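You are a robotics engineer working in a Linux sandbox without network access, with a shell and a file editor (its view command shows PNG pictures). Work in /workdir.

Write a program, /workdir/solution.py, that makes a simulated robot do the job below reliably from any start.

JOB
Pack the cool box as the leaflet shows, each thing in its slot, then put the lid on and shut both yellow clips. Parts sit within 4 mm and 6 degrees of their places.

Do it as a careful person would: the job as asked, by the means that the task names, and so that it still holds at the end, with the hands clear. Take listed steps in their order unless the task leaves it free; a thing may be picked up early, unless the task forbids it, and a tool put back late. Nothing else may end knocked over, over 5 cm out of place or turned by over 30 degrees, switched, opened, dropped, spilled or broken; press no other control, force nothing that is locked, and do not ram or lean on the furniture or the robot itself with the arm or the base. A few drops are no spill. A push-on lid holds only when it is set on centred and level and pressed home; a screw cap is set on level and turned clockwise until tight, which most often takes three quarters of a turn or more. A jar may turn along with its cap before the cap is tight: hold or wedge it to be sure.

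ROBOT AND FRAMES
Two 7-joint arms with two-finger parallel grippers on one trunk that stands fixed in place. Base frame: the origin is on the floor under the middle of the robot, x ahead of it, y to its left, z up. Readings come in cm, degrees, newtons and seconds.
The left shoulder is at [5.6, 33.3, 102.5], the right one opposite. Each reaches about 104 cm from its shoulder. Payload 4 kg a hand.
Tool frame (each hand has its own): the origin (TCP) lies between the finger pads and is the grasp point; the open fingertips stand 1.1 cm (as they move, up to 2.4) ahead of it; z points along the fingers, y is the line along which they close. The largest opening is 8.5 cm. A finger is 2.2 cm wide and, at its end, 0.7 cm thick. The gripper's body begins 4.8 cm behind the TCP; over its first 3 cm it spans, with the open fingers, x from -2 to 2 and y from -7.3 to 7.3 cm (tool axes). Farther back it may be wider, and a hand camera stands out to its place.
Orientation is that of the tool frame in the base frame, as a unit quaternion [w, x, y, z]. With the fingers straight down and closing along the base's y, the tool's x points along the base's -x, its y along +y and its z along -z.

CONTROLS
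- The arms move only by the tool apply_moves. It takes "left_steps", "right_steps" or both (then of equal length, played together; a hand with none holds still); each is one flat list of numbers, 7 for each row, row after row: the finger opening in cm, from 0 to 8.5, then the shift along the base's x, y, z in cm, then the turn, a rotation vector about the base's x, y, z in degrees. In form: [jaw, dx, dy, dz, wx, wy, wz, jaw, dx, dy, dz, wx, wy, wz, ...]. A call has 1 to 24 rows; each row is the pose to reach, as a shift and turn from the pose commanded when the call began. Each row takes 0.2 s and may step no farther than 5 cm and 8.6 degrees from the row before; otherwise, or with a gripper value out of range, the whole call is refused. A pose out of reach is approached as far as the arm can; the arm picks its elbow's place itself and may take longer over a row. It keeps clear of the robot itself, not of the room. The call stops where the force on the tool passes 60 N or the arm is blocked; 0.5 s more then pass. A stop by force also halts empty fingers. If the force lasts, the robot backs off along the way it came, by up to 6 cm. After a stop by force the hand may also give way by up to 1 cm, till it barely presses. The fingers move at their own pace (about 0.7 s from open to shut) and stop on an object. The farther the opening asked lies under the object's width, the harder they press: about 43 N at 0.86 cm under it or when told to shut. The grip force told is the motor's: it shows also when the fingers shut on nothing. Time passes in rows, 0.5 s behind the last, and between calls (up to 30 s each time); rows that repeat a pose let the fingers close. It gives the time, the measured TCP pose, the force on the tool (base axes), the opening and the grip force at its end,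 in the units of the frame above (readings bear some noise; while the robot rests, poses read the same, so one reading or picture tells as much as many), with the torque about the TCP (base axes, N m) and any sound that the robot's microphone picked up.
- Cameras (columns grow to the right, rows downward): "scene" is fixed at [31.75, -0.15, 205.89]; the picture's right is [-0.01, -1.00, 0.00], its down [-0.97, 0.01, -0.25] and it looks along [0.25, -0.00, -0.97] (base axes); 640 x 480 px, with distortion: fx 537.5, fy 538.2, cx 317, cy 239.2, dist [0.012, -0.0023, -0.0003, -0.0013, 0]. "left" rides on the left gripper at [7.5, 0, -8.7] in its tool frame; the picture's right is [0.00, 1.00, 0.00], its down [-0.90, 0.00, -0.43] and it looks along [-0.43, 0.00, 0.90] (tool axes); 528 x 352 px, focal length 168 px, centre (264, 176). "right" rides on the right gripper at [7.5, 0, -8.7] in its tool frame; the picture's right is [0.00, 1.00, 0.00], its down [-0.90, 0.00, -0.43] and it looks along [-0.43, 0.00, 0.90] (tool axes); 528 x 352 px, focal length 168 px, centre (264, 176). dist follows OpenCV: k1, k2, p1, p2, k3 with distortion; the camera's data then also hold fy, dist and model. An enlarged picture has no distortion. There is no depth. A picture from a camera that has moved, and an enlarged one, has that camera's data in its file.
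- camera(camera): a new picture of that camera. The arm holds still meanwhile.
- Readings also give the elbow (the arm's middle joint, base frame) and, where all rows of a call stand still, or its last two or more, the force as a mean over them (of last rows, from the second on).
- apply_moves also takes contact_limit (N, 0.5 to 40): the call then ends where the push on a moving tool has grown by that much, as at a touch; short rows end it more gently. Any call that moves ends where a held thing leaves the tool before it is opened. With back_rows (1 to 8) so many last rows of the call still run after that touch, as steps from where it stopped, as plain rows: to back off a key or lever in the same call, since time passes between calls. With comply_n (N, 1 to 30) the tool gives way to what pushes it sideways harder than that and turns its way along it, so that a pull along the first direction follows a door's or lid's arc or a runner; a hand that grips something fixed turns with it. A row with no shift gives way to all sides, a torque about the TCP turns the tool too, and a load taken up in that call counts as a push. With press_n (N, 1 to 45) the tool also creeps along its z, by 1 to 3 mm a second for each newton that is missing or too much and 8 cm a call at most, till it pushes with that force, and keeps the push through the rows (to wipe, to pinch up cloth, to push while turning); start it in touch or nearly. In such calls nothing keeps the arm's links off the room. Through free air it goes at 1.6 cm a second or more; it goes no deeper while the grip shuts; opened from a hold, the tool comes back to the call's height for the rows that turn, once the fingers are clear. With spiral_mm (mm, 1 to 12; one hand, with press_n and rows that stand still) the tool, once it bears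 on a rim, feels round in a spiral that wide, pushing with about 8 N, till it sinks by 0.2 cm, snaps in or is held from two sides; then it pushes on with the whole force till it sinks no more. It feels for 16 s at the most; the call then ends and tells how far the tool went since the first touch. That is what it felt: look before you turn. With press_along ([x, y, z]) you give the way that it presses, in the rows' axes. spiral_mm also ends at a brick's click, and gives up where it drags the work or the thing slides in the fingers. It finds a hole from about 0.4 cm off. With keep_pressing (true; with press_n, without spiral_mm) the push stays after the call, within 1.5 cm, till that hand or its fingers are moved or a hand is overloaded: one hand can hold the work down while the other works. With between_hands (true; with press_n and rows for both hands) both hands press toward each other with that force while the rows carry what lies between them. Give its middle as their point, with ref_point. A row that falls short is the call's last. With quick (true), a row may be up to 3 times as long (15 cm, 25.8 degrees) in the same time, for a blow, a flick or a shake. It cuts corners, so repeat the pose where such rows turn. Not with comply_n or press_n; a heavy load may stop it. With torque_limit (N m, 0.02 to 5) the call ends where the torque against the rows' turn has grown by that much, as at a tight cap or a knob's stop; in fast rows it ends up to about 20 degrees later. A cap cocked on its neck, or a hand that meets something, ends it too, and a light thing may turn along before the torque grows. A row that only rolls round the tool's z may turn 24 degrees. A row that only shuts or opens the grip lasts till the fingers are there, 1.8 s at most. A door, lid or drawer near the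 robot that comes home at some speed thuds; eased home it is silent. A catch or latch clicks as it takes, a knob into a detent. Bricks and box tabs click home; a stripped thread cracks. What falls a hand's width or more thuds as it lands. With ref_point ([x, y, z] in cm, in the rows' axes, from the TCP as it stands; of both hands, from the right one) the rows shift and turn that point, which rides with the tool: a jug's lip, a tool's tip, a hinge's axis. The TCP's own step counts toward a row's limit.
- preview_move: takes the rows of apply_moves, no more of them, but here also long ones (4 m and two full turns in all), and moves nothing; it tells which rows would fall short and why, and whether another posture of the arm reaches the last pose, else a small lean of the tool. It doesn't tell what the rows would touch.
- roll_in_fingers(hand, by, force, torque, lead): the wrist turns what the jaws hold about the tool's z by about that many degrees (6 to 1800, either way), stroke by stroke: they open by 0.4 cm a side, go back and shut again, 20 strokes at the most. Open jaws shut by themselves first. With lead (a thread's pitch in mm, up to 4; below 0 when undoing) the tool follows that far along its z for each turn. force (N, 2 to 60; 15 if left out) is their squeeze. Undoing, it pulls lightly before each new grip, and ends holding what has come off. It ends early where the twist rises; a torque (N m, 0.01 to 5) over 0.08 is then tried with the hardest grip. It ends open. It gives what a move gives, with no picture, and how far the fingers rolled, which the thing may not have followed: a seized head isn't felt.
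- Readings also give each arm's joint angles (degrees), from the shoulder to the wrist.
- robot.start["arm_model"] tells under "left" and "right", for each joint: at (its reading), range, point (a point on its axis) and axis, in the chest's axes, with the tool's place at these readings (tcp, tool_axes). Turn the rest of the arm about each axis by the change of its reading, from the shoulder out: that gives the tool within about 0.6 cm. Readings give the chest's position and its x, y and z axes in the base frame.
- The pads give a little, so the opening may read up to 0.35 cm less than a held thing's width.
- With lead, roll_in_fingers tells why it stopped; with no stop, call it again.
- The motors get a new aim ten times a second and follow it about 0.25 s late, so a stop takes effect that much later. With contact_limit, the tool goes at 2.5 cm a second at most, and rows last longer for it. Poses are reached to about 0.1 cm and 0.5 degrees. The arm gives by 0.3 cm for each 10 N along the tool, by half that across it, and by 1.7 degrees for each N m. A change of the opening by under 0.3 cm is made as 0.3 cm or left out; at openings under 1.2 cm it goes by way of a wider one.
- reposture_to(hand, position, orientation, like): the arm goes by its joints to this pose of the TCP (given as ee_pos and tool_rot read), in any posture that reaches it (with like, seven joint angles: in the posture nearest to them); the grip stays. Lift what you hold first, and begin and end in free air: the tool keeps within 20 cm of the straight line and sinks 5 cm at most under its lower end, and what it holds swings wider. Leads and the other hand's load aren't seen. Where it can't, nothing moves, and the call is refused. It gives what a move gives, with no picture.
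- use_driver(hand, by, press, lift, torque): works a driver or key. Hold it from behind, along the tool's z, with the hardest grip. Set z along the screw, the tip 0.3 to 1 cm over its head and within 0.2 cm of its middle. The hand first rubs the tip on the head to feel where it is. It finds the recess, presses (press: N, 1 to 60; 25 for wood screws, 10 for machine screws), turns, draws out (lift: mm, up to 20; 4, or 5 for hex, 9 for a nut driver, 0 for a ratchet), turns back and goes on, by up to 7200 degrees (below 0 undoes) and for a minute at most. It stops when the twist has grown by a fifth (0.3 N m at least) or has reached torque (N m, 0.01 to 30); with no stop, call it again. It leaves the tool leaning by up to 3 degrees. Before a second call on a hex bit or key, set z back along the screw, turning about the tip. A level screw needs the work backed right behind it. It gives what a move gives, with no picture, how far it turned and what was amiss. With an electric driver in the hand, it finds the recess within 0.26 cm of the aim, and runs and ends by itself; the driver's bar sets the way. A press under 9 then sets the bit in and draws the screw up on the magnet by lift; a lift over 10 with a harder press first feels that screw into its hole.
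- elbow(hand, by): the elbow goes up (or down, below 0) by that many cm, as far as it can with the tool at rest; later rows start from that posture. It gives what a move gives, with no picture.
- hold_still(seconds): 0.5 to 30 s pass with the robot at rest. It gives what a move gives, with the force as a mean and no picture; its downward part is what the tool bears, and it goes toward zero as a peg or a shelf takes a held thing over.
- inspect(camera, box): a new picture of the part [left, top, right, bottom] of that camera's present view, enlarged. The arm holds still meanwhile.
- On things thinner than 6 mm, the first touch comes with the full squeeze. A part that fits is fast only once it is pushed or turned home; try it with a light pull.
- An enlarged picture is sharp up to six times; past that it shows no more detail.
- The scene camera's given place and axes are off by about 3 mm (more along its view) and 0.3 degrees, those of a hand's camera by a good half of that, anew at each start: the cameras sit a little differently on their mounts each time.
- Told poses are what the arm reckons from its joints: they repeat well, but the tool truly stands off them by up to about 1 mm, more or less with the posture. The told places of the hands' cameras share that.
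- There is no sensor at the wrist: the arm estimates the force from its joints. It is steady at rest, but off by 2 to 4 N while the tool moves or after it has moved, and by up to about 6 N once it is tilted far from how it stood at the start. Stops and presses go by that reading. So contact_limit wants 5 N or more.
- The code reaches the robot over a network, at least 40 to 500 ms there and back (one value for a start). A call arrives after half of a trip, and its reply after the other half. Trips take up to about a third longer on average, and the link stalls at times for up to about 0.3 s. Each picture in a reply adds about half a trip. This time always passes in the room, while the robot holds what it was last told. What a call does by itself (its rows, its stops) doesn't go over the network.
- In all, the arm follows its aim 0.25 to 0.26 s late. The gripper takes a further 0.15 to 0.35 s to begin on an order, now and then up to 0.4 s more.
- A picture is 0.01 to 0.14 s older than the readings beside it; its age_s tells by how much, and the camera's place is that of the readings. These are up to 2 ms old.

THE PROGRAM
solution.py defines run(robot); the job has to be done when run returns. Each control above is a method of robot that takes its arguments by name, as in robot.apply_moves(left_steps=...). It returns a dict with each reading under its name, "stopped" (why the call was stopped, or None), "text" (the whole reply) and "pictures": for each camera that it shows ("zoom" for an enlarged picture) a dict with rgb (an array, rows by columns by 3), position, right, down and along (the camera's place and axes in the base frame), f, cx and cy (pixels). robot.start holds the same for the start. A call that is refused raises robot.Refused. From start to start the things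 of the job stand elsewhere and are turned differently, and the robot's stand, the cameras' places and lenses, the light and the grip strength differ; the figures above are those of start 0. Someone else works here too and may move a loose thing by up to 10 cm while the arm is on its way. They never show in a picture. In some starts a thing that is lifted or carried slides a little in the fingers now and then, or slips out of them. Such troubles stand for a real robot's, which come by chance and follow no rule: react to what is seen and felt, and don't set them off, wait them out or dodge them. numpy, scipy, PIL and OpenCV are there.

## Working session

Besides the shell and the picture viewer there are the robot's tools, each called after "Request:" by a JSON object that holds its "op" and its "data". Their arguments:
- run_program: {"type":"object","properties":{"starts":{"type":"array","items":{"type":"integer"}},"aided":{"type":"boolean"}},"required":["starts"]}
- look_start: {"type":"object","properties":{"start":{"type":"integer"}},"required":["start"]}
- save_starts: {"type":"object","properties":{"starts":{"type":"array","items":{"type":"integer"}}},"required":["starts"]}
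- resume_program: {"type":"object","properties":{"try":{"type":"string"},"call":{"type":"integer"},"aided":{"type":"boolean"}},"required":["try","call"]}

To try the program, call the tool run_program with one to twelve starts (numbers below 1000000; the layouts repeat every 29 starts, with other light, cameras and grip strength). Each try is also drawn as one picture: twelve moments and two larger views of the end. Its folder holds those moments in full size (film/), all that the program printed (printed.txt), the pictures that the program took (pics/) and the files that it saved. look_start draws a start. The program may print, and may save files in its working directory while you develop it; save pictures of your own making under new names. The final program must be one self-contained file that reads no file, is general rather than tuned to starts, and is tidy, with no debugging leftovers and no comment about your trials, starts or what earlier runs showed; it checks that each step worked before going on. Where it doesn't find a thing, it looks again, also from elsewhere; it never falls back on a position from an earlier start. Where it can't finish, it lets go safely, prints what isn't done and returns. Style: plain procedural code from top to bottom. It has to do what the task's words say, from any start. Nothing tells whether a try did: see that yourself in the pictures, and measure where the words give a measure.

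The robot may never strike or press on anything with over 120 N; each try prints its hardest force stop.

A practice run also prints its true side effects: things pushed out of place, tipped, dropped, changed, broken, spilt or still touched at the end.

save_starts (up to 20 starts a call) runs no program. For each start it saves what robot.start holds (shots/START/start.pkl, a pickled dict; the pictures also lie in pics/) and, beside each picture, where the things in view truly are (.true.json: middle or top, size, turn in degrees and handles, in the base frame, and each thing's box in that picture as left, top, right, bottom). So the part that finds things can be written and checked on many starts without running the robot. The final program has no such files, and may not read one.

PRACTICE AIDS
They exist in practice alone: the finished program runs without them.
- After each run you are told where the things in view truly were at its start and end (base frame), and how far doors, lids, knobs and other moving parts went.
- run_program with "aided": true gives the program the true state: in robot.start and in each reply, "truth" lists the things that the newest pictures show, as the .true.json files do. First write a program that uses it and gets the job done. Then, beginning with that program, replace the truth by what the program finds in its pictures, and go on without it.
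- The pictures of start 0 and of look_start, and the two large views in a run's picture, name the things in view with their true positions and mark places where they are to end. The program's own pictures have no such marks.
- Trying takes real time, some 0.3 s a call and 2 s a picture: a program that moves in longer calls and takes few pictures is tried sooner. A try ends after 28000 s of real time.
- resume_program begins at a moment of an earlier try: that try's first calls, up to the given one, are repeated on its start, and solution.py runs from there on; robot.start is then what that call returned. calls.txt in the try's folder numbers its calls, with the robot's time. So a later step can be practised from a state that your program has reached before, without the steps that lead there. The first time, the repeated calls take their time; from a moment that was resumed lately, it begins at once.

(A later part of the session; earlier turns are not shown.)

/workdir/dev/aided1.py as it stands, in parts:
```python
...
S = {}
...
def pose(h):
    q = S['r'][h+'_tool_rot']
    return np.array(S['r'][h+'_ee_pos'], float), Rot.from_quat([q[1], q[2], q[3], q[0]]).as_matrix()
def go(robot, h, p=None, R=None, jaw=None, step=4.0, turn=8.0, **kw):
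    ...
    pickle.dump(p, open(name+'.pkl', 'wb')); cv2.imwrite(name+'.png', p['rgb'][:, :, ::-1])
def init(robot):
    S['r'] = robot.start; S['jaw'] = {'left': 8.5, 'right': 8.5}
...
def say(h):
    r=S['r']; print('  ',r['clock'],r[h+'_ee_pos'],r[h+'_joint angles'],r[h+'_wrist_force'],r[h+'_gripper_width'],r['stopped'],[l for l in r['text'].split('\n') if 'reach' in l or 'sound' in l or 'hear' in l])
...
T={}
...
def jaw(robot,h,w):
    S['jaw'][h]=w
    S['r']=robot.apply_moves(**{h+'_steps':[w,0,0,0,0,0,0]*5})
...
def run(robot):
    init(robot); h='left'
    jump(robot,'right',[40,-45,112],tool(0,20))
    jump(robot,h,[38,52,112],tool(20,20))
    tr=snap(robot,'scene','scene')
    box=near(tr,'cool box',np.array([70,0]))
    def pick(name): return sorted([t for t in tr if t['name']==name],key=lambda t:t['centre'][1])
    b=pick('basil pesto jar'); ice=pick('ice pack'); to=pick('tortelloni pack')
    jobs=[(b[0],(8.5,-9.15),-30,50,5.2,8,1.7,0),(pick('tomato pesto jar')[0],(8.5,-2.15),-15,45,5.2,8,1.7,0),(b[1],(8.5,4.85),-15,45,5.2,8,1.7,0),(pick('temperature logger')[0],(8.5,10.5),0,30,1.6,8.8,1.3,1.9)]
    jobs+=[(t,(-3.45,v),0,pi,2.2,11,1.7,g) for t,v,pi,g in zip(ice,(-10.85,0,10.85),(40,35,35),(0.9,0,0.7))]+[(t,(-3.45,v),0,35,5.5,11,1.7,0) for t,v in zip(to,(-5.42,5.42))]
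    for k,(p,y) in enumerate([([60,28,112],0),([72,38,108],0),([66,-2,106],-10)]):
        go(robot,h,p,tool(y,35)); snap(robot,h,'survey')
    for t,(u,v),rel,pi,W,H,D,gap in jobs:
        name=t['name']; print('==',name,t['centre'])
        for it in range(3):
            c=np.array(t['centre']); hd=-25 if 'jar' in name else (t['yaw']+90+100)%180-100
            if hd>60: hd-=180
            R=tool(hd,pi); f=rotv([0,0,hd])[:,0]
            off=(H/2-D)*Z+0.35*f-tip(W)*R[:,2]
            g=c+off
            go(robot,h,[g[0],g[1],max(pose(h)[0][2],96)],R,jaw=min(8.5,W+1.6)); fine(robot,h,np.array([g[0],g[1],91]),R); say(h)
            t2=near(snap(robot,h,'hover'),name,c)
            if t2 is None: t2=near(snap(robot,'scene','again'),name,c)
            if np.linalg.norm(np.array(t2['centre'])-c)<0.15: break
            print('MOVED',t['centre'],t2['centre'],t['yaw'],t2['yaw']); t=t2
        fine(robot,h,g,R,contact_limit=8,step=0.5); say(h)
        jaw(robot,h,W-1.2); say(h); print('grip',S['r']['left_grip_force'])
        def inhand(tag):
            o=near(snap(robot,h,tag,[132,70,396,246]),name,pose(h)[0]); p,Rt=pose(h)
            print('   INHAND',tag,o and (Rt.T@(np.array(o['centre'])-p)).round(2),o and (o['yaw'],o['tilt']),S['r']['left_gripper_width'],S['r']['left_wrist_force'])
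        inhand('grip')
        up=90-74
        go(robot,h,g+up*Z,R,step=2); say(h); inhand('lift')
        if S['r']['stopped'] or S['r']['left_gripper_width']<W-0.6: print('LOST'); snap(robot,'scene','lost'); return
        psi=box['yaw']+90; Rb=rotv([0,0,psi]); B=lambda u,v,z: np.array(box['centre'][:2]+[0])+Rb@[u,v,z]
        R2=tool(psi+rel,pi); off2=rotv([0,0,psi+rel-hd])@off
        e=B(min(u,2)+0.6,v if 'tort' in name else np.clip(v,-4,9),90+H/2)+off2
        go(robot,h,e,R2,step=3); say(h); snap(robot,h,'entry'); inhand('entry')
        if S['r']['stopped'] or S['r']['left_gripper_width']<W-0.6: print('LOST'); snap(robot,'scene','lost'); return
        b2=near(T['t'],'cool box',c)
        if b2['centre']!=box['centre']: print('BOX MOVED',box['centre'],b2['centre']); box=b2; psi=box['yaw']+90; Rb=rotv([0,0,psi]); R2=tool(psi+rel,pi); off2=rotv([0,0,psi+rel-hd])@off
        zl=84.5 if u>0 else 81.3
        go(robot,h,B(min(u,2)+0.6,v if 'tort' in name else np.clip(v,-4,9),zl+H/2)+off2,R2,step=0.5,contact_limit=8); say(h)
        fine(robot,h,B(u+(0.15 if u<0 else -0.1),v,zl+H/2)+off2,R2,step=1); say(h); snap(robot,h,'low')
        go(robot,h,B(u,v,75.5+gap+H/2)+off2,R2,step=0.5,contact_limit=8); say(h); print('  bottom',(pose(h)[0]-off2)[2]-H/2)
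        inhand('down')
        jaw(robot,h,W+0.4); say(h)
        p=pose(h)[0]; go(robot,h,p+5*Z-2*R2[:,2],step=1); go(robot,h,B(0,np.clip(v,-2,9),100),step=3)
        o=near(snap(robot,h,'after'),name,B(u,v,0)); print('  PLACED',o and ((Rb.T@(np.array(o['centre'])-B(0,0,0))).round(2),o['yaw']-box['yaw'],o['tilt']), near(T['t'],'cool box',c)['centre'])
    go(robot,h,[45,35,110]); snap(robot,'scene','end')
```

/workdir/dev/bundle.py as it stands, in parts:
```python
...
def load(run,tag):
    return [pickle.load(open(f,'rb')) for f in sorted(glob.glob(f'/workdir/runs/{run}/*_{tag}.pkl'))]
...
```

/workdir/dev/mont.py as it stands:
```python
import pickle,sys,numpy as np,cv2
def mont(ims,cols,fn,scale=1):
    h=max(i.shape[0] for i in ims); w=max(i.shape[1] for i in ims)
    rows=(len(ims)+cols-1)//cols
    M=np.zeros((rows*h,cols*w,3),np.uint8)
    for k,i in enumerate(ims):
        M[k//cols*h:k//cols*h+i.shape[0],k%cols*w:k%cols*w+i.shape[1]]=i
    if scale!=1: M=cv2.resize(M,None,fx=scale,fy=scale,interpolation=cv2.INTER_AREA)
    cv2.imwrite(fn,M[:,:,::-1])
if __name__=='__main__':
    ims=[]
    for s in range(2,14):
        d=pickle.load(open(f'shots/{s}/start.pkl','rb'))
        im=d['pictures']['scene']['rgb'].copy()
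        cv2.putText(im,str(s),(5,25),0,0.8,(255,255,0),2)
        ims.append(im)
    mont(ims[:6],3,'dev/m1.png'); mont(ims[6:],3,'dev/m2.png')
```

View /workdir/dev/m1.png

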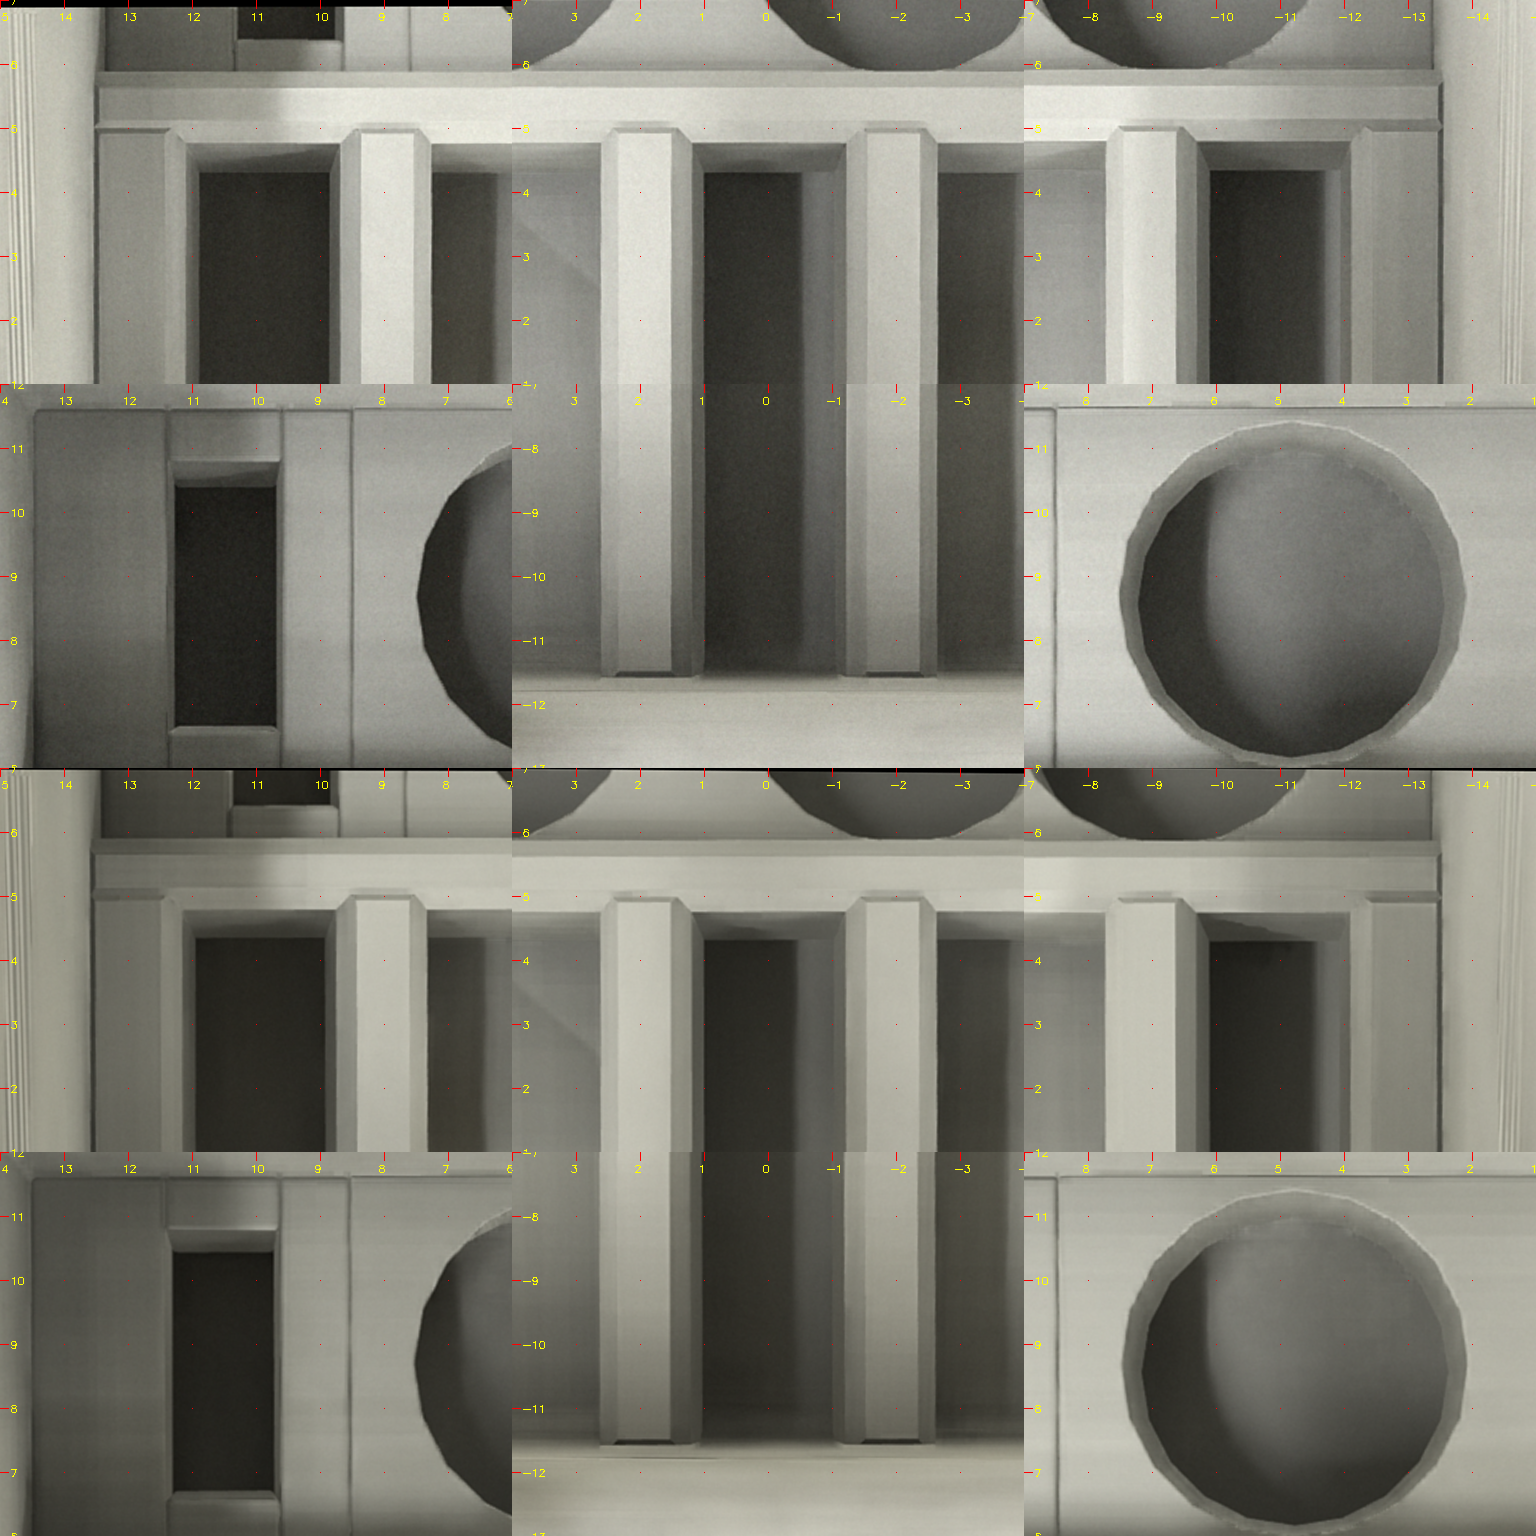

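```bash
cd /workdir; python3 - <<'E'
s=open('dev/aided1.py').read()
s=s.replace("(8.5,-9.15)","(8.7,-9.2)").replace("(8.5,-2.15)","(8.7,-2.2)").replace("(8.5,4.85)","(8.7,4.8)").replace("(8.5,10.5)","(8.7,10.5)").replace("-3.45","-3.4").replace("10.85","10.9").replace("5.42","5.45").replace("75.5+gap","75.7+gap")
s=s.replace("<W-0.6","<W-1.1").replace("off=(H/2-D)*Z+0.35*f","off=(H/2-D)*Z+0.35*f")
s=s.replace("def init(robot):","import builtins\nLOG=open('log.txt','w')\ndef print(*a):\n    builtins.print(*a,file=LOG,flush=True)\n    if a and isinstance(a[0],str) and a[0].split()[:1] in(['LOST'],['MOVED'],['BOX'],['SLID']): builtins.print(*a)\ndef init(robot):")
s=s.replace("            print('   INHAND'","            if o:\n                rel_=Rt.T@(np.array(o['centre'])-p)\n                if tag=='grip': T['rel']=rel_\n                elif np.linalg.norm(rel_-T['rel'])>0.3: print('SLID',name,tag,(rel_-T['rel']).round(2),o['tilt'])\n            print('   INHAND'")
s=s.replace("print('LOST');","print('LOST',name,S['r']['stopped']);")
s=s.replace("        inhand('down')\n","""        for dd in [(-.15,0),(.15,0),(0,.15),(0,-.15)]:
            if (pose(h)[0]-off2)[2]-H/2<76.3+gap: break
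            print('JAM',S['r']['left_wrist_force'],S['r']['left_wrist_torque'])
            go(robot,h,B(u+dd[0],v+dd[1],(pose(h)[0]-off2)[2]+0.5)+off2,R2)
            go(robot,h,B(u+dd[0],v+dd[1],75.7+gap+H/2)+off2,R2,step=0.5,contact_limit=8); say(h); print('  bottom',(pose(h)[0]-off2)[2]-H/2)
        inhand('down')
""")
s=s.replace("jaw(robot,h,W+0.4)","jaw(robot,h,W+0.35)")
open('solution.py','w').write(s); open('dev/aided2.py','w').write(s)
E
python3 - <<'E'
import sys,glob; sys.path.insert(0,'/workdir/dev')
from geo import *
fs=sorted(glob.glob('/workdir/runs/009_start0/*.pkl'))
print([f.split('/')[-1][:-4] for f in fs])
g=[f for f in fs if 'grip' in f]; l=[f for f in fs if 'low' in f]; hv=[f for f in fs if 'hover' in f]
mont([pickle.load(open(f,'rb'))['rgb'] for k in (0,3,5,7) for f in (hv[k],g[k],l[k] if k<7 else fs[1])],3,'/workdir/dev/m1.png')
E
```

```text
['001_scene', '002_survey', '003_survey', '004_survey', '005_hover', '006_grip', '007_lift', '008_entry', '009_entry', '010_low', '011_down', '012_after', '013_hover', '014_grip', '015_lift', '016_entry', '017_entry', '018_low', '019_down', '020_after', '021_hover', '022_grip', '023_lift', '024_entry', '025_entry', '026_low', '027_down', '028_after', '029_hover', '030_grip', '031_lift', '032_entry', '033_entry', '034_low', '035_down', '036_after', '037_hover', '038_grip', '039_lift', '040_entry', '041_entry', '042_low', '043_down', '044_after', '045_hover', '046_grip', '047_lift', '048_entry', '049_entry', '050_low', '051_down', '052_after', '053_hover', '054_grip', '055_lift', '056_entry', '057_entry', '058_low', '059_down', '060_after', '061_hover', '062_grip', '063_lift', '064_lost']
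```

View /workdir/dev/m1.png

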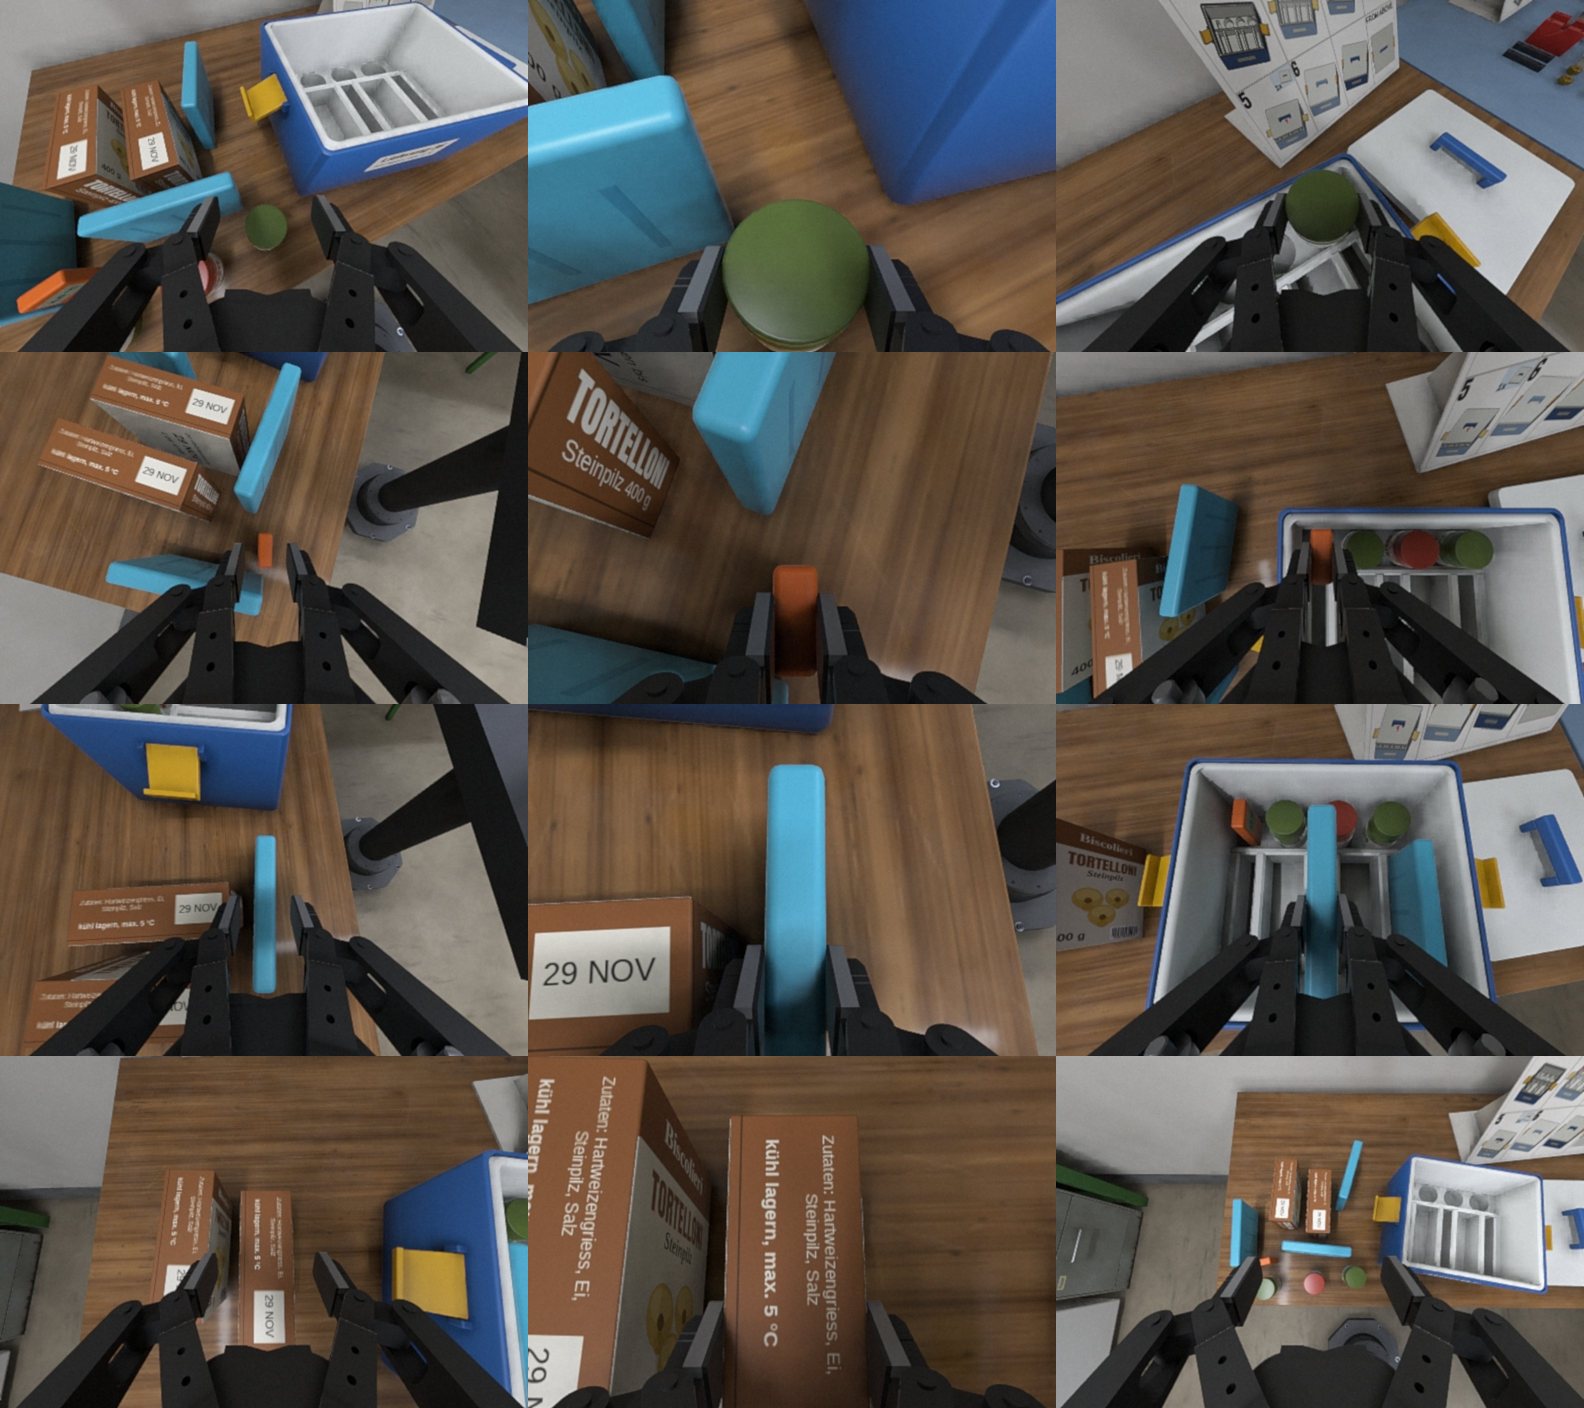

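Request:
{"op": "run_program", "data": {"starts": [1,2,3,5,6,8], "aided": true}}

```text
start 1: the program ran to its end; ended at 143 s after 96 calls; force stops 0; side effects: none; picture: runs/011_start1/film.png
truly, at the start (base frame, cm): cool box middle [66.6, -3.9, 81.0], turned -99.0 degrees; ice pack middle [74.5, 20.1, 79.5], turned -98.0 degrees; ice pack middle [77.7, 48.3, 79.5], turned -77.0 degrees; ice pack middle [63.2, 24.9, 79.5], turned -3.0 degrees; tortelloni pack middle [78.1, 28.2, 79.5], turned -84.0 degrees; tortelloni pack middle [75.4, 38.5, 79.5], turned -89.0 degrees; basil pesto jar middle [54.9, 19.3, 78.0], turned -105.0 degrees; tomato pesto jar middle [53.2, 30.3, 78.0], turned -98.0 degrees; basil pesto jar middle [55.2, 40.5, 78.0], turned -100.0 degrees; temperature logger middle [62.4, 45.8, 78.4], turned -179.0 degrees; cool box lid middle [67.5, -40.0, 77.2], turned -5.0 degrees; cool box right clip middle [63.8, -21.8, 84.6], turned to 115.0 degrees (shut 0.0, open 115.0); cool box left clip middle [69.4, 14.0, 84.6], turned to 115.0 degrees (shut 0.0, open 115.0)
truly, at the end (base frame, cm): cool box middle [66.6, -3.9, 81.0], turned -99.0 degrees; ice pack middle [74.5, 20.1, 79.5], turned -98.0 degrees; ice pack middle [77.7, 48.3, 79.5], turned -77.0 degrees; ice pack middle [63.2, 24.9, 79.5], turned -3.0 degrees; tortelloni pack middle [78.1, 28.2, 79.5], turned -84.0 degrees; tortelloni pack middle [75.4, 38.5, 79.5], turned -89.0 degrees; basil pesto jar middle [73.8, -14.3, 79.8], turned -118.0 degrees; tomato pesto jar middle [74.8, -7.5, 79.8], turned -97.0 degrees; basil pesto jar middle [76.0, -0.4, 79.8], turned -99.0 degrees; cool box lid middle [67.5, -40.0, 77.2], turned -5.0 degrees;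 cool box left clip middle [69.4, 14.0, 84.6], turned to 115.0 degrees (shut 0.0, open 115.0); cool box right clip middle [63.8, -21.8, 84.6], turned to 115.0 degrees (shut 0.0, open 115.0)
truly, parts that move: cool box right clip turns from 0 (shut) to 115 (open) degrees: 115 at the start, 115 to 115 on the way, 115 at the end; cool box left clip turns from 0 (shut) to 115 (open) degrees: 115 at the start, 115 to 115 on the way, 115 at the end
LOST temperature logger None

start 2: the program ran to its end; ended at 144 s after 101 calls; force stops 0; side effects: none; picture: runs/011_start2/film.png
truly, at the start (base frame, cm): cool box middle [65.0, -1.2, 81.0], turned -86.0 degrees; ice pack middle [80.0, 22.9, 79.5], turned -93.0 degrees; ice pack middle [72.1, 47.7, 79.5], turned -92.0 degrees; ice pack middle [61.9, 29.8, 79.5], turned 0.0 degrees; tortelloni pack middle [81.5, 29.3, 79.5], turned -87.0 degrees; tortelloni pack middle [75.4, 38.0, 79.5], turned -85.0 degrees; basil pesto jar middle [52.8, 21.8, 78.0], turned -92.0 degrees; tomato pesto jar middle [54.4, 29.0, 78.0], turned -82.0 degrees; basil pesto jar middle [54.6, 37.7, 78.0], turned -96.0 degrees; temperature logger middle [60.5, 43.1, 78.4], turned 166.0 degrees; cool box lid middle [67.4, -34.2, 77.2], turned -4.0 degrees; cool box right clip middle [66.2, -19.3, 84.6], turned to 115.0 degrees (shut 0.0, open 115.0); cool box left clip middle [63.9, 16.9, 84.6], turned to 115.0 degrees (shut 0.0, open 115.0)
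truly, at the end (base frame, cm): cool box middle [65.0, -1.2, 81.0], turned -86.0 degrees; ice pack middle [80.0, 22.9, 79.5], turned -93.0 degrees; ice pack middle [72.1, 47.7, 79.5], turned -92.0 degrees; ice pack middle [61.9, 29.8, 79.5], turned 0.0 degrees; tortelloni pack middle [81.5, 29.3, 79.5], turned -87.0 degrees; tortelloni pack middle [75.4, 38.0, 79.5], turned -85.0 degrees; basil pesto jar middle [74.4, -9.8, 79.8], turned -93.0 degrees; tomato pesto jar middle [73.8, -2.8, 79.8], turned -66.0 degrees; basil pesto jar middle [73.3, 4.2, 79.8], turned -87.0 degrees; temperature logger middle [60.5, 43.1, 78.4], turned 166.0 degrees; cool box lid middle [67.4, -34.2, 77.2], turned -4.0 degrees; cool box left clip middle [63.9, 16.9, 84.6], turned to 115.0 degrees (shut 0.0, open 115.0); cool box right clip middle [66.2, -19.3, 84.6], turned to 115.0 degrees (shut 0.0, open 115.0)
truly, parts that move: cool box right clip turns from 0 (shut) to 115 (open) degrees: 115 at the start, 115 to 115 on the way, 115 at the end; cool box left clip turns from 0 (shut) to 115 (open) degrees: 115 at the start, 115 to 115 on the way, 115 at the end
SLID tomato pesto jar entry [-0.49  0.01  0.37] 3
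SLID tomato pesto jar down [-0.44  0.06  0.36] 2
LOST temperature logger None

start 3: the program ran to its end; ended at 154 s after 98 calls; force stops 0; side effects: none; picture: runs/011_start3/film.png
truly, at the start (base frame, cm): cool box middle [68.3, -3.2, 81.0], turned -75.0 degrees; ice pack middle [75.4, 21.0, 79.5], turned -90.0 degrees; ice pack middle [76.6, 48.1, 79.5], turned -124.0 degrees; ice pack middle [62.3, 29.4, 79.5], turned 7.0 degrees; tortelloni pack middle [81.8, 27.1, 79.5], turned -89.0 degrees; tortelloni pack middle [75.2, 36.1, 79.5], turned -81.0 degrees; basil pesto jar middle [53.1, 21.2, 78.0], turned -85.0 degrees; tomato pesto jar middle [54.0, 29.6, 78.0], turned -83.0 degrees; basil pesto jar middle [57.2, 42.2, 78.0], turned -94.0 degrees; temperature logger middle [63.4, 41.7, 78.4], turned 177.0 degrees; cool box lid middle [68.4, -41.4, 77.2], turned 13.0 degrees; cool box left clip middle [63.4, 14.2, 84.6], turned to 115.0 degrees (shut 0.0, open 115.0)
truly, at the end (base frame, cm): cool box middle [68.3, -3.2, 81.0], turned -75.0 degrees; ice pack middle [75.4, 21.0, 79.5], turned -90.0 degrees; ice pack middle [76.6, 48.1, 79.5], turned -124.0 degrees; ice pack middle [62.3, 29.4, 79.5], turned 7.0 degrees; tortelloni pack middle [81.8, 27.1, 79.5], turned -89.0 degrees; tortelloni pack middle [75.2, 36.1, 79.5], turned -81.0 degrees; basil pesto jar middle [79.0, -9.9, 79.8], turned -75.0 degrees; tomato pesto jar middle [77.3, -3.1, 79.8], turned -58.0 degrees; basil pesto jar middle [75.3, 3.7, 79.8], turned -69.0 degrees; temperature logger middle [63.4, 41.7, 78.4], turned 177.0 degrees; cool box lid middle [68.4, -41.4, 77.2], turned 13.0 degrees; cool box left clip middle [63.4, 14.2, 84.6],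 turned to 115.0 degrees (shut 0.0, open 115.0)
truly, parts that move: cool box left clip turns from 0 (shut) to 115 (open) degrees: 115 at the start, 115 to 115 on the way, 115 at the end; cool box right clip turns from 0 (shut) to 115 (open) degrees: 115 at the start, 115 to 115 on the way, 115 at the end
LOST temperature logger None

start 5: the program ran to its end; ended at 158 s after 93 calls; force stops 0; side effects: none; picture: runs/011_start5/film.png
truly, at the start (base frame, cm): cool box middle [70.1, -3.5, 81.0], turned -93.0 degrees; ice pack middle [84.4, 22.8, 79.5], turned -94.0 degrees; ice pack middle [66.1, 48.1, 79.5], turned -89.0 degrees; ice pack middle [63.4, 29.4, 79.5], turned 1.0 degrees; tortelloni pack middle [75.2, 29.6, 79.5], turned -91.0 degrees; tortelloni pack middle [81.0, 37.4, 79.5], turned -90.0 degrees; basil pesto jar middle [53.4, 19.8, 78.0], turned -102.0 degrees; tomato pesto jar middle [55.3, 28.7, 78.0], turned -94.0 degrees; basil pesto jar middle [56.3, 36.4, 78.0], turned -94.0 degrees; temperature logger middle [69.3, 37.9, 78.4], turned 179.0 degrees; cool box lid middle [70.3, -41.3, 77.2], turned -9.0 degrees; cool box right clip middle [69.1, -21.6, 84.6], turned to 115.0 degrees (shut 0.0, open 115.0); cool box left clip middle [71.1, 14.6, 84.6], turned to 115.0 degrees (shut 0.0, open 115.0)
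truly, at the end (base frame, cm): cool box middle [70.1, -3.5, 81.0], turned -93.0 degrees; ice pack middle [84.4, 22.8, 79.5], turned -94.0 degrees; ice pack middle [66.1, 48.1, 79.5], turned -89.0 degrees; ice pack middle [63.4, 29.4, 79.5], turned 1.0 degrees; tortelloni pack middle [75.2, 29.6, 79.5], turned -91.0 degrees; tortelloni pack middle [81.0, 37.4, 79.5], turned -90.0 degrees; basil pesto jar middle [78.2, -13.2, 79.8], turned -110.0 degrees; tomato pesto jar middle [78.7, -6.2, 79.8], turned -87.0 degrees; basil pesto jar middle [79.0, 0.9, 79.8], turned -88.0 degrees; temperature logger middle [69.3, 37.9, 78.4], turned 179.0 degrees; cool box lid middle [70.3, -41.3, 77.2], turned -9.0 degrees; cool box left clip middle [71.1, 14.6, 84.6], turned to 115.0 degrees (shut 0.0, open 115.0); cool box right clip middle [69.1, -21.6, 84.6], turned to 115.0 degrees (shut 0.0, open 115.0)
truly, parts that move: cool box right clip turns from 0 (shut) to 115 (open) degrees: 115 at the start, 115 to 115 on the way, 115 at the end; cool box left clip turns from 0 (shut) to 115 (open) degrees: 115 at the start, 115 to 115 on the way, 115 at the end
LOST temperature logger None

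start 6: the program ran to its end; ended at 47 s after 22 calls; force stops 0; side effects: none; picture: runs/011_start6/film.png
truly, at the start (base frame, cm): cool box middle [68.8, -3.0, 81.0], turned -72.0 degrees; ice pack middle [74.6, 20.9, 79.5], turned -95.0 degrees; ice pack middle [79.9, 45.2, 79.5], turned -88.0 degrees; ice pack middle [62.2, 28.3, 79.5], turned 5.0 degrees; tortelloni pack middle [74.3, 28.7, 79.5], turned -93.0 degrees; tortelloni pack middle [76.4, 37.6, 79.5], turned -83.0 degrees; basil pesto jar middle [53.3, 21.6, 78.0], turned -92.0 degrees; tomato pesto jar middle [54.8, 30.4, 78.0], turned -94.0 degrees; basil pesto jar middle [55.1, 41.8, 78.0], turned -73.0 degrees; temperature logger middle [64.7, 45.2, 78.4], turned -160.0 degrees; cool box lid middle [72.1, -43.5, 77.2], turned -10.0 degrees; cool box left clip middle [63.2, 14.2, 84.6], turned to 115.0 degrees (shut 0.0, open 115.0); cool box right clip middle [74.5, -20.3, 84.6], turned to 115.0 degrees (shut 0.0, open 115.0)
truly, at the end (base frame, cm): cool box middle [68.8, -3.0, 81.0], turned -72.0 degrees; ice pack middle [74.6, 20.9, 79.5], turned -95.0 degrees; ice pack middle [79.9, 45.2, 79.5], turned -88.0 degrees; ice pack middle [62.2, 28.3, 79.5], turned 5.0 degrees; tortelloni pack middle [74.3, 28.7, 79.5], turned -93.0 degrees; tortelloni pack middle [76.4, 37.6, 79.5], turned -83.0 degrees; basil pesto jar middle [52.7, 19.9, 78.0], turned -86.0 degrees; tomato pesto jar middle [54.8, 30.4, 78.0], turned -94.0 degrees; basil pesto jar middle [55.1, 41.8, 78.0], turned -73.0 degrees; temperature logger middle [64.7, 45.2, 78.4], turned -160.0 degrees; cool box lid middle [72.1, -43.5, 77.2], turned -10.0 degrees; cool box left clip middle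 [63.2, 14.2, 84.6], turned to 115.0 degrees (shut 0.0, open 115.0)
truly, parts that move: cool box left clip turns from 0 (shut) to 115 (open) degrees: 115 at the start, 115 to 115 on the way, 115 at the end; cool box right clip turns from 0 (shut) to 115 (open) degrees: 115 at the start, 115 to 115 on the way, 115 at the end
SLID basil pesto jar lift [-12.18   1.67  10.35] 0
LOST basil pesto jar stopped in row 8 (left hand): the held thing left the tool; the commanded pose is now the measured one

start 8: the program ran to its end; ended at 368 s after 246 calls; force stops 0; side effects: cool pasta1 broken; cool pasta2 broken; picture: runs/011_start8/film.png
truly, at the start (base frame, cm): cool box middle [67.0, -4.7, 81.0], turned -101.0 degrees; ice pack middle [75.2, 20.6, 79.5], turned -105.0 degrees; ice pack middle [77.1, 48.8, 79.5], turned -122.0 degrees; ice pack middle [63.1, 25.1, 79.5], turned -2.0 degrees; tortelloni pack middle [74.5, 28.6, 79.5], turned -92.0 degrees; tortelloni pack middle [86.7, 37.2, 79.5], turned -80.0 degrees; basil pesto jar middle [54.5, 21.3, 78.0], turned -92.0 degrees; tomato pesto jar middle [56.9, 29.5, 78.0], turned -106.0 degrees; basil pesto jar middle [57.4, 41.7, 78.0], turned -92.0 degrees; temperature logger middle [75.3, 38.3, 78.4], turned -158.0 degrees; cool box lid middle [69.5, -39.3, 77.2], turned 3.0 degrees; cool box right clip middle [63.5, -22.5, 84.6], turned to 115.0 degrees (shut 0.0, open 115.0); cool box left clip middle [70.4, 13.1, 84.6], turned to 115.0 degrees (shut 0.0, open 115.0)
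truly, at the end (base frame, cm): cool box middle [67.0, -4.7, 81.0], turned -101.0 degrees; ice pack middle [61.4, -14.7, 81.3], turned -101.0 degrees; ice pack middle [65.7, 6.6, 81.3], turned -101.0 degrees; ice pack middle [63.5, -4.0, 81.3], turned 79.0 degrees; tortelloni pack middle [62.7, -9.6, 81.3], turned 96.0 degrees; tortelloni pack middle [64.7, 1.3, 81.3], turned 97.0 degrees; basil pesto jar middle [73.8, -15.4, 79.8], turned -108.0 degrees; tomato pesto jar middle [75.1, -8.5, 79.8], turned -107.0 degrees; basil pesto jar middle [76.5, -1.6, 79.8], turned -93.0 degrees; temperature logger middle [77.6, 3.9, 80.2], turned -101.0 degrees; cool box lid middle [69.5, -39.3, 77.2], turned 3.0 degrees; cool box left clip middle [70.4, 13.1, 84.6], turned to 115.0 degrees (shut 0.0, open 115.0); cool box right clip middle [63.5, -22.5, 84.6], turned to 115.0 degrees (shut 0.0, open 115.0)
truly, parts that move: cool box right clip turns from 0 (shut) to 115 (open) degrees: 115 at the start, 115 to 115 on the way, 115 at the end; cool box left clip turns from 0 (shut) to 115 (open) degrees: 115 at the start, 115 to 115 on the way, 115 at the end
SLID tortelloni pack entry [-0.29  0.17  0.32] 90
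SLID tortelloni pack down [-0.32 -0.03  0.37] 90
```

```bash
cd /workdir; ls; ls dev runs; cat dev/kin_core.py; cat dev/base.py
```

```text
dev
pics
runs
shots
solution.py
start0
dev:
aided1.py
aided2.py
base.py
bundle.pkl
bundle.py
geo.py
grip.py
inner.py
kin.py
kin_core.py
m1.png
m2.png
mont.py

runs:
002_start1
003_start0
004_start0
005_start0
006_start0
007_start0
008_start0
009_start0
010_start12
010_start2
010_start4
011_start1
011_start2
011_start3
011_start5
011_start6
011_start8
import numpy as np, pickle
from scipy.spatial.transform import Rotation as Rot
def rotv(v): return Rot.from_rotvec(v, degrees=True).as_matrix()
def tool(yaw, pitch):
    """camera side ahead/up; pitch: fingers lean toward heading yaw"""
    return rotv([0,0,yaw]) @ rotv([0,-pitch,0]) @ np.diag([1.,-1,-1])
def fk(m, q, chest=np.array([0,0,102.5])):
    R=np.eye(3); t=chest.copy(); pts=[]; ax=[]
    for i in range(7):
        p=np.array(m['point'][i]); a=np.array(m['axis'][i]); a=a/np.linalg.norm(a)
        pts.append(R@p+t); ax.append(R@a)
        Ri=rotv(a*(q[i]-m['at'][i]))
        t=t+R@(p-Ri@p); R=R@Ri
    return R@np.array(m['tcp'])+t, R@np.array(m['tool_axes']).T, np.array(pts), np.array(ax)
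def ik(m,p,R,q0,qn=None,it=80):
    q=np.array(q0,float); lo,hi=np.array(m['range']).T
    for k in range(it):
        t,Rt,pts,ax=fk(m,q)
        e=np.r_[p-t, 30*Rot.from_matrix(R@Rt.T).as_rotvec()]
        J=np.vstack([np.cross(ax,t-pts).T,30*ax.T])
        Ji=J.T@np.linalg.inv(J@J.T+4*np.eye(6))
        dq=np.degrees(Ji@e)
        if qn is not None and k<it-20: dq+=(np.eye(7)-np.linalg.pinv(J)@J)@(qn-q)*0.2
        dq*=min(1,15/np.abs(dq).max())
        q=np.clip(q+dq,lo,hi)
    return q,np.linalg.norm(e)
import numpy as np, cv2, pickle
from scipy.spatial.transform import Rotation as Rot
S = {}
def down(yaw):
    return Rot.from_euler('z', yaw, degrees=True).as_matrix() @ np.diag([-1., 1, -1])
def pose(h):
    q = S['r'][h+'_tool_rot']
    return np.array(S['r'][h+'_ee_pos'], float), Rot.from_quat([q[1], q[2], q[3], q[0]]).as_matrix()
def go(robot, h, p=None, R=None, jaw=None, step=4.0, turn=8.0, **kw):
    p0, R0 = pose(h)
    p = p0 if p is None else np.array(p, float); R = R0 if R is None else R
    if jaw is not None: S['jaw'][h] = jaw
    d = p-p0; w = Rot.from_matrix(R@R0.T).as_rotvec(degrees=True)
    n = max(1, int(np.ceil(max(np.linalg.norm(d)/step, np.linalg.norm(w)/turn))))
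    while n > 0:
        k = min(n, 24)
        rows = []
        for i in range(1, k+1):
            rows += [S['jaw'][h]] + list(d*i/n) + list(w*i/n)
        r = robot.apply_moves(**{h+'_steps': [float(x) for x in rows]}, **kw)
        S['r'] = r
        if r['stopped']: print('STOP', r['stopped']); break
        d = d*(n-k)/n; w = w*(n-k)/n; n -= k
    return r
def keep(name, p):
    pickle.dump(p, open(name+'.pkl', 'wb')); cv2.imwrite(name+'.png', p['rgb'][:, :, ::-1])
def init(robot):
    S['r'] = robot.start; S['jaw'] = {'left': 8.5, 'right': 8.5}
def quat(R):
    q=Rot.from_matrix(R).as_quat(); return [float(q[3]),float(q[0]),float(q[1]),float(q[2])]
def jump(robot,h,p,R):
    m=robot.start['arm_model'][h]; qn=np.array([0,45,0,70,0,50,0.])
    q,e=ik(m,np.array(p,float),R,qn,qn)
    print('jump',h,p,q.round(),round(e,2))
    r=robot.reposture_to(hand=h,position=[float(x) for x in p],orientation=quat(R),like=[float(x) for x in q]); S['r']=r
    say(h)
    return r
def say(h):
    r=S['r']; print('  ',r['clock'],r[h+'_ee_pos'],r[h+'_joint angles'],r[h+'_wrist_force'],r[h+'_gripper_width'],r['stopped'],[l for l in r['text'].split('\n') if 'reach' in l or 'sound' in l or 'hear' in l])
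def shot(robot,h,name,box=None):
    if box is None: keep(name,robot.camera(camera=h)['pictures'][h])
    else: keep(name,robot.inspect(camera=h,box=box)['pictures']['zoom'])
def pix(h,P):
    p,R=pose(h); c=R.T@(np.array(P)-p)-[7.5,0,-8.7]
    x,y,z=c[1],c@[-.903,0,-.429],c@[-.429,0,.903]
    return 264+168.2*x/z,176+168.2*y/z
def zoomat(robot,h,name,P,w):
    u,v=pix(h,P); hh=w*2/3
    u=np.clip(u,w/2,528-w/2); v=np.clip(v,hh/2,352-hh/2)
    shot(robot,h,name,[int(u-w/2),int(v-hh/2),int(u+w/2),int(v+hh/2)])
```

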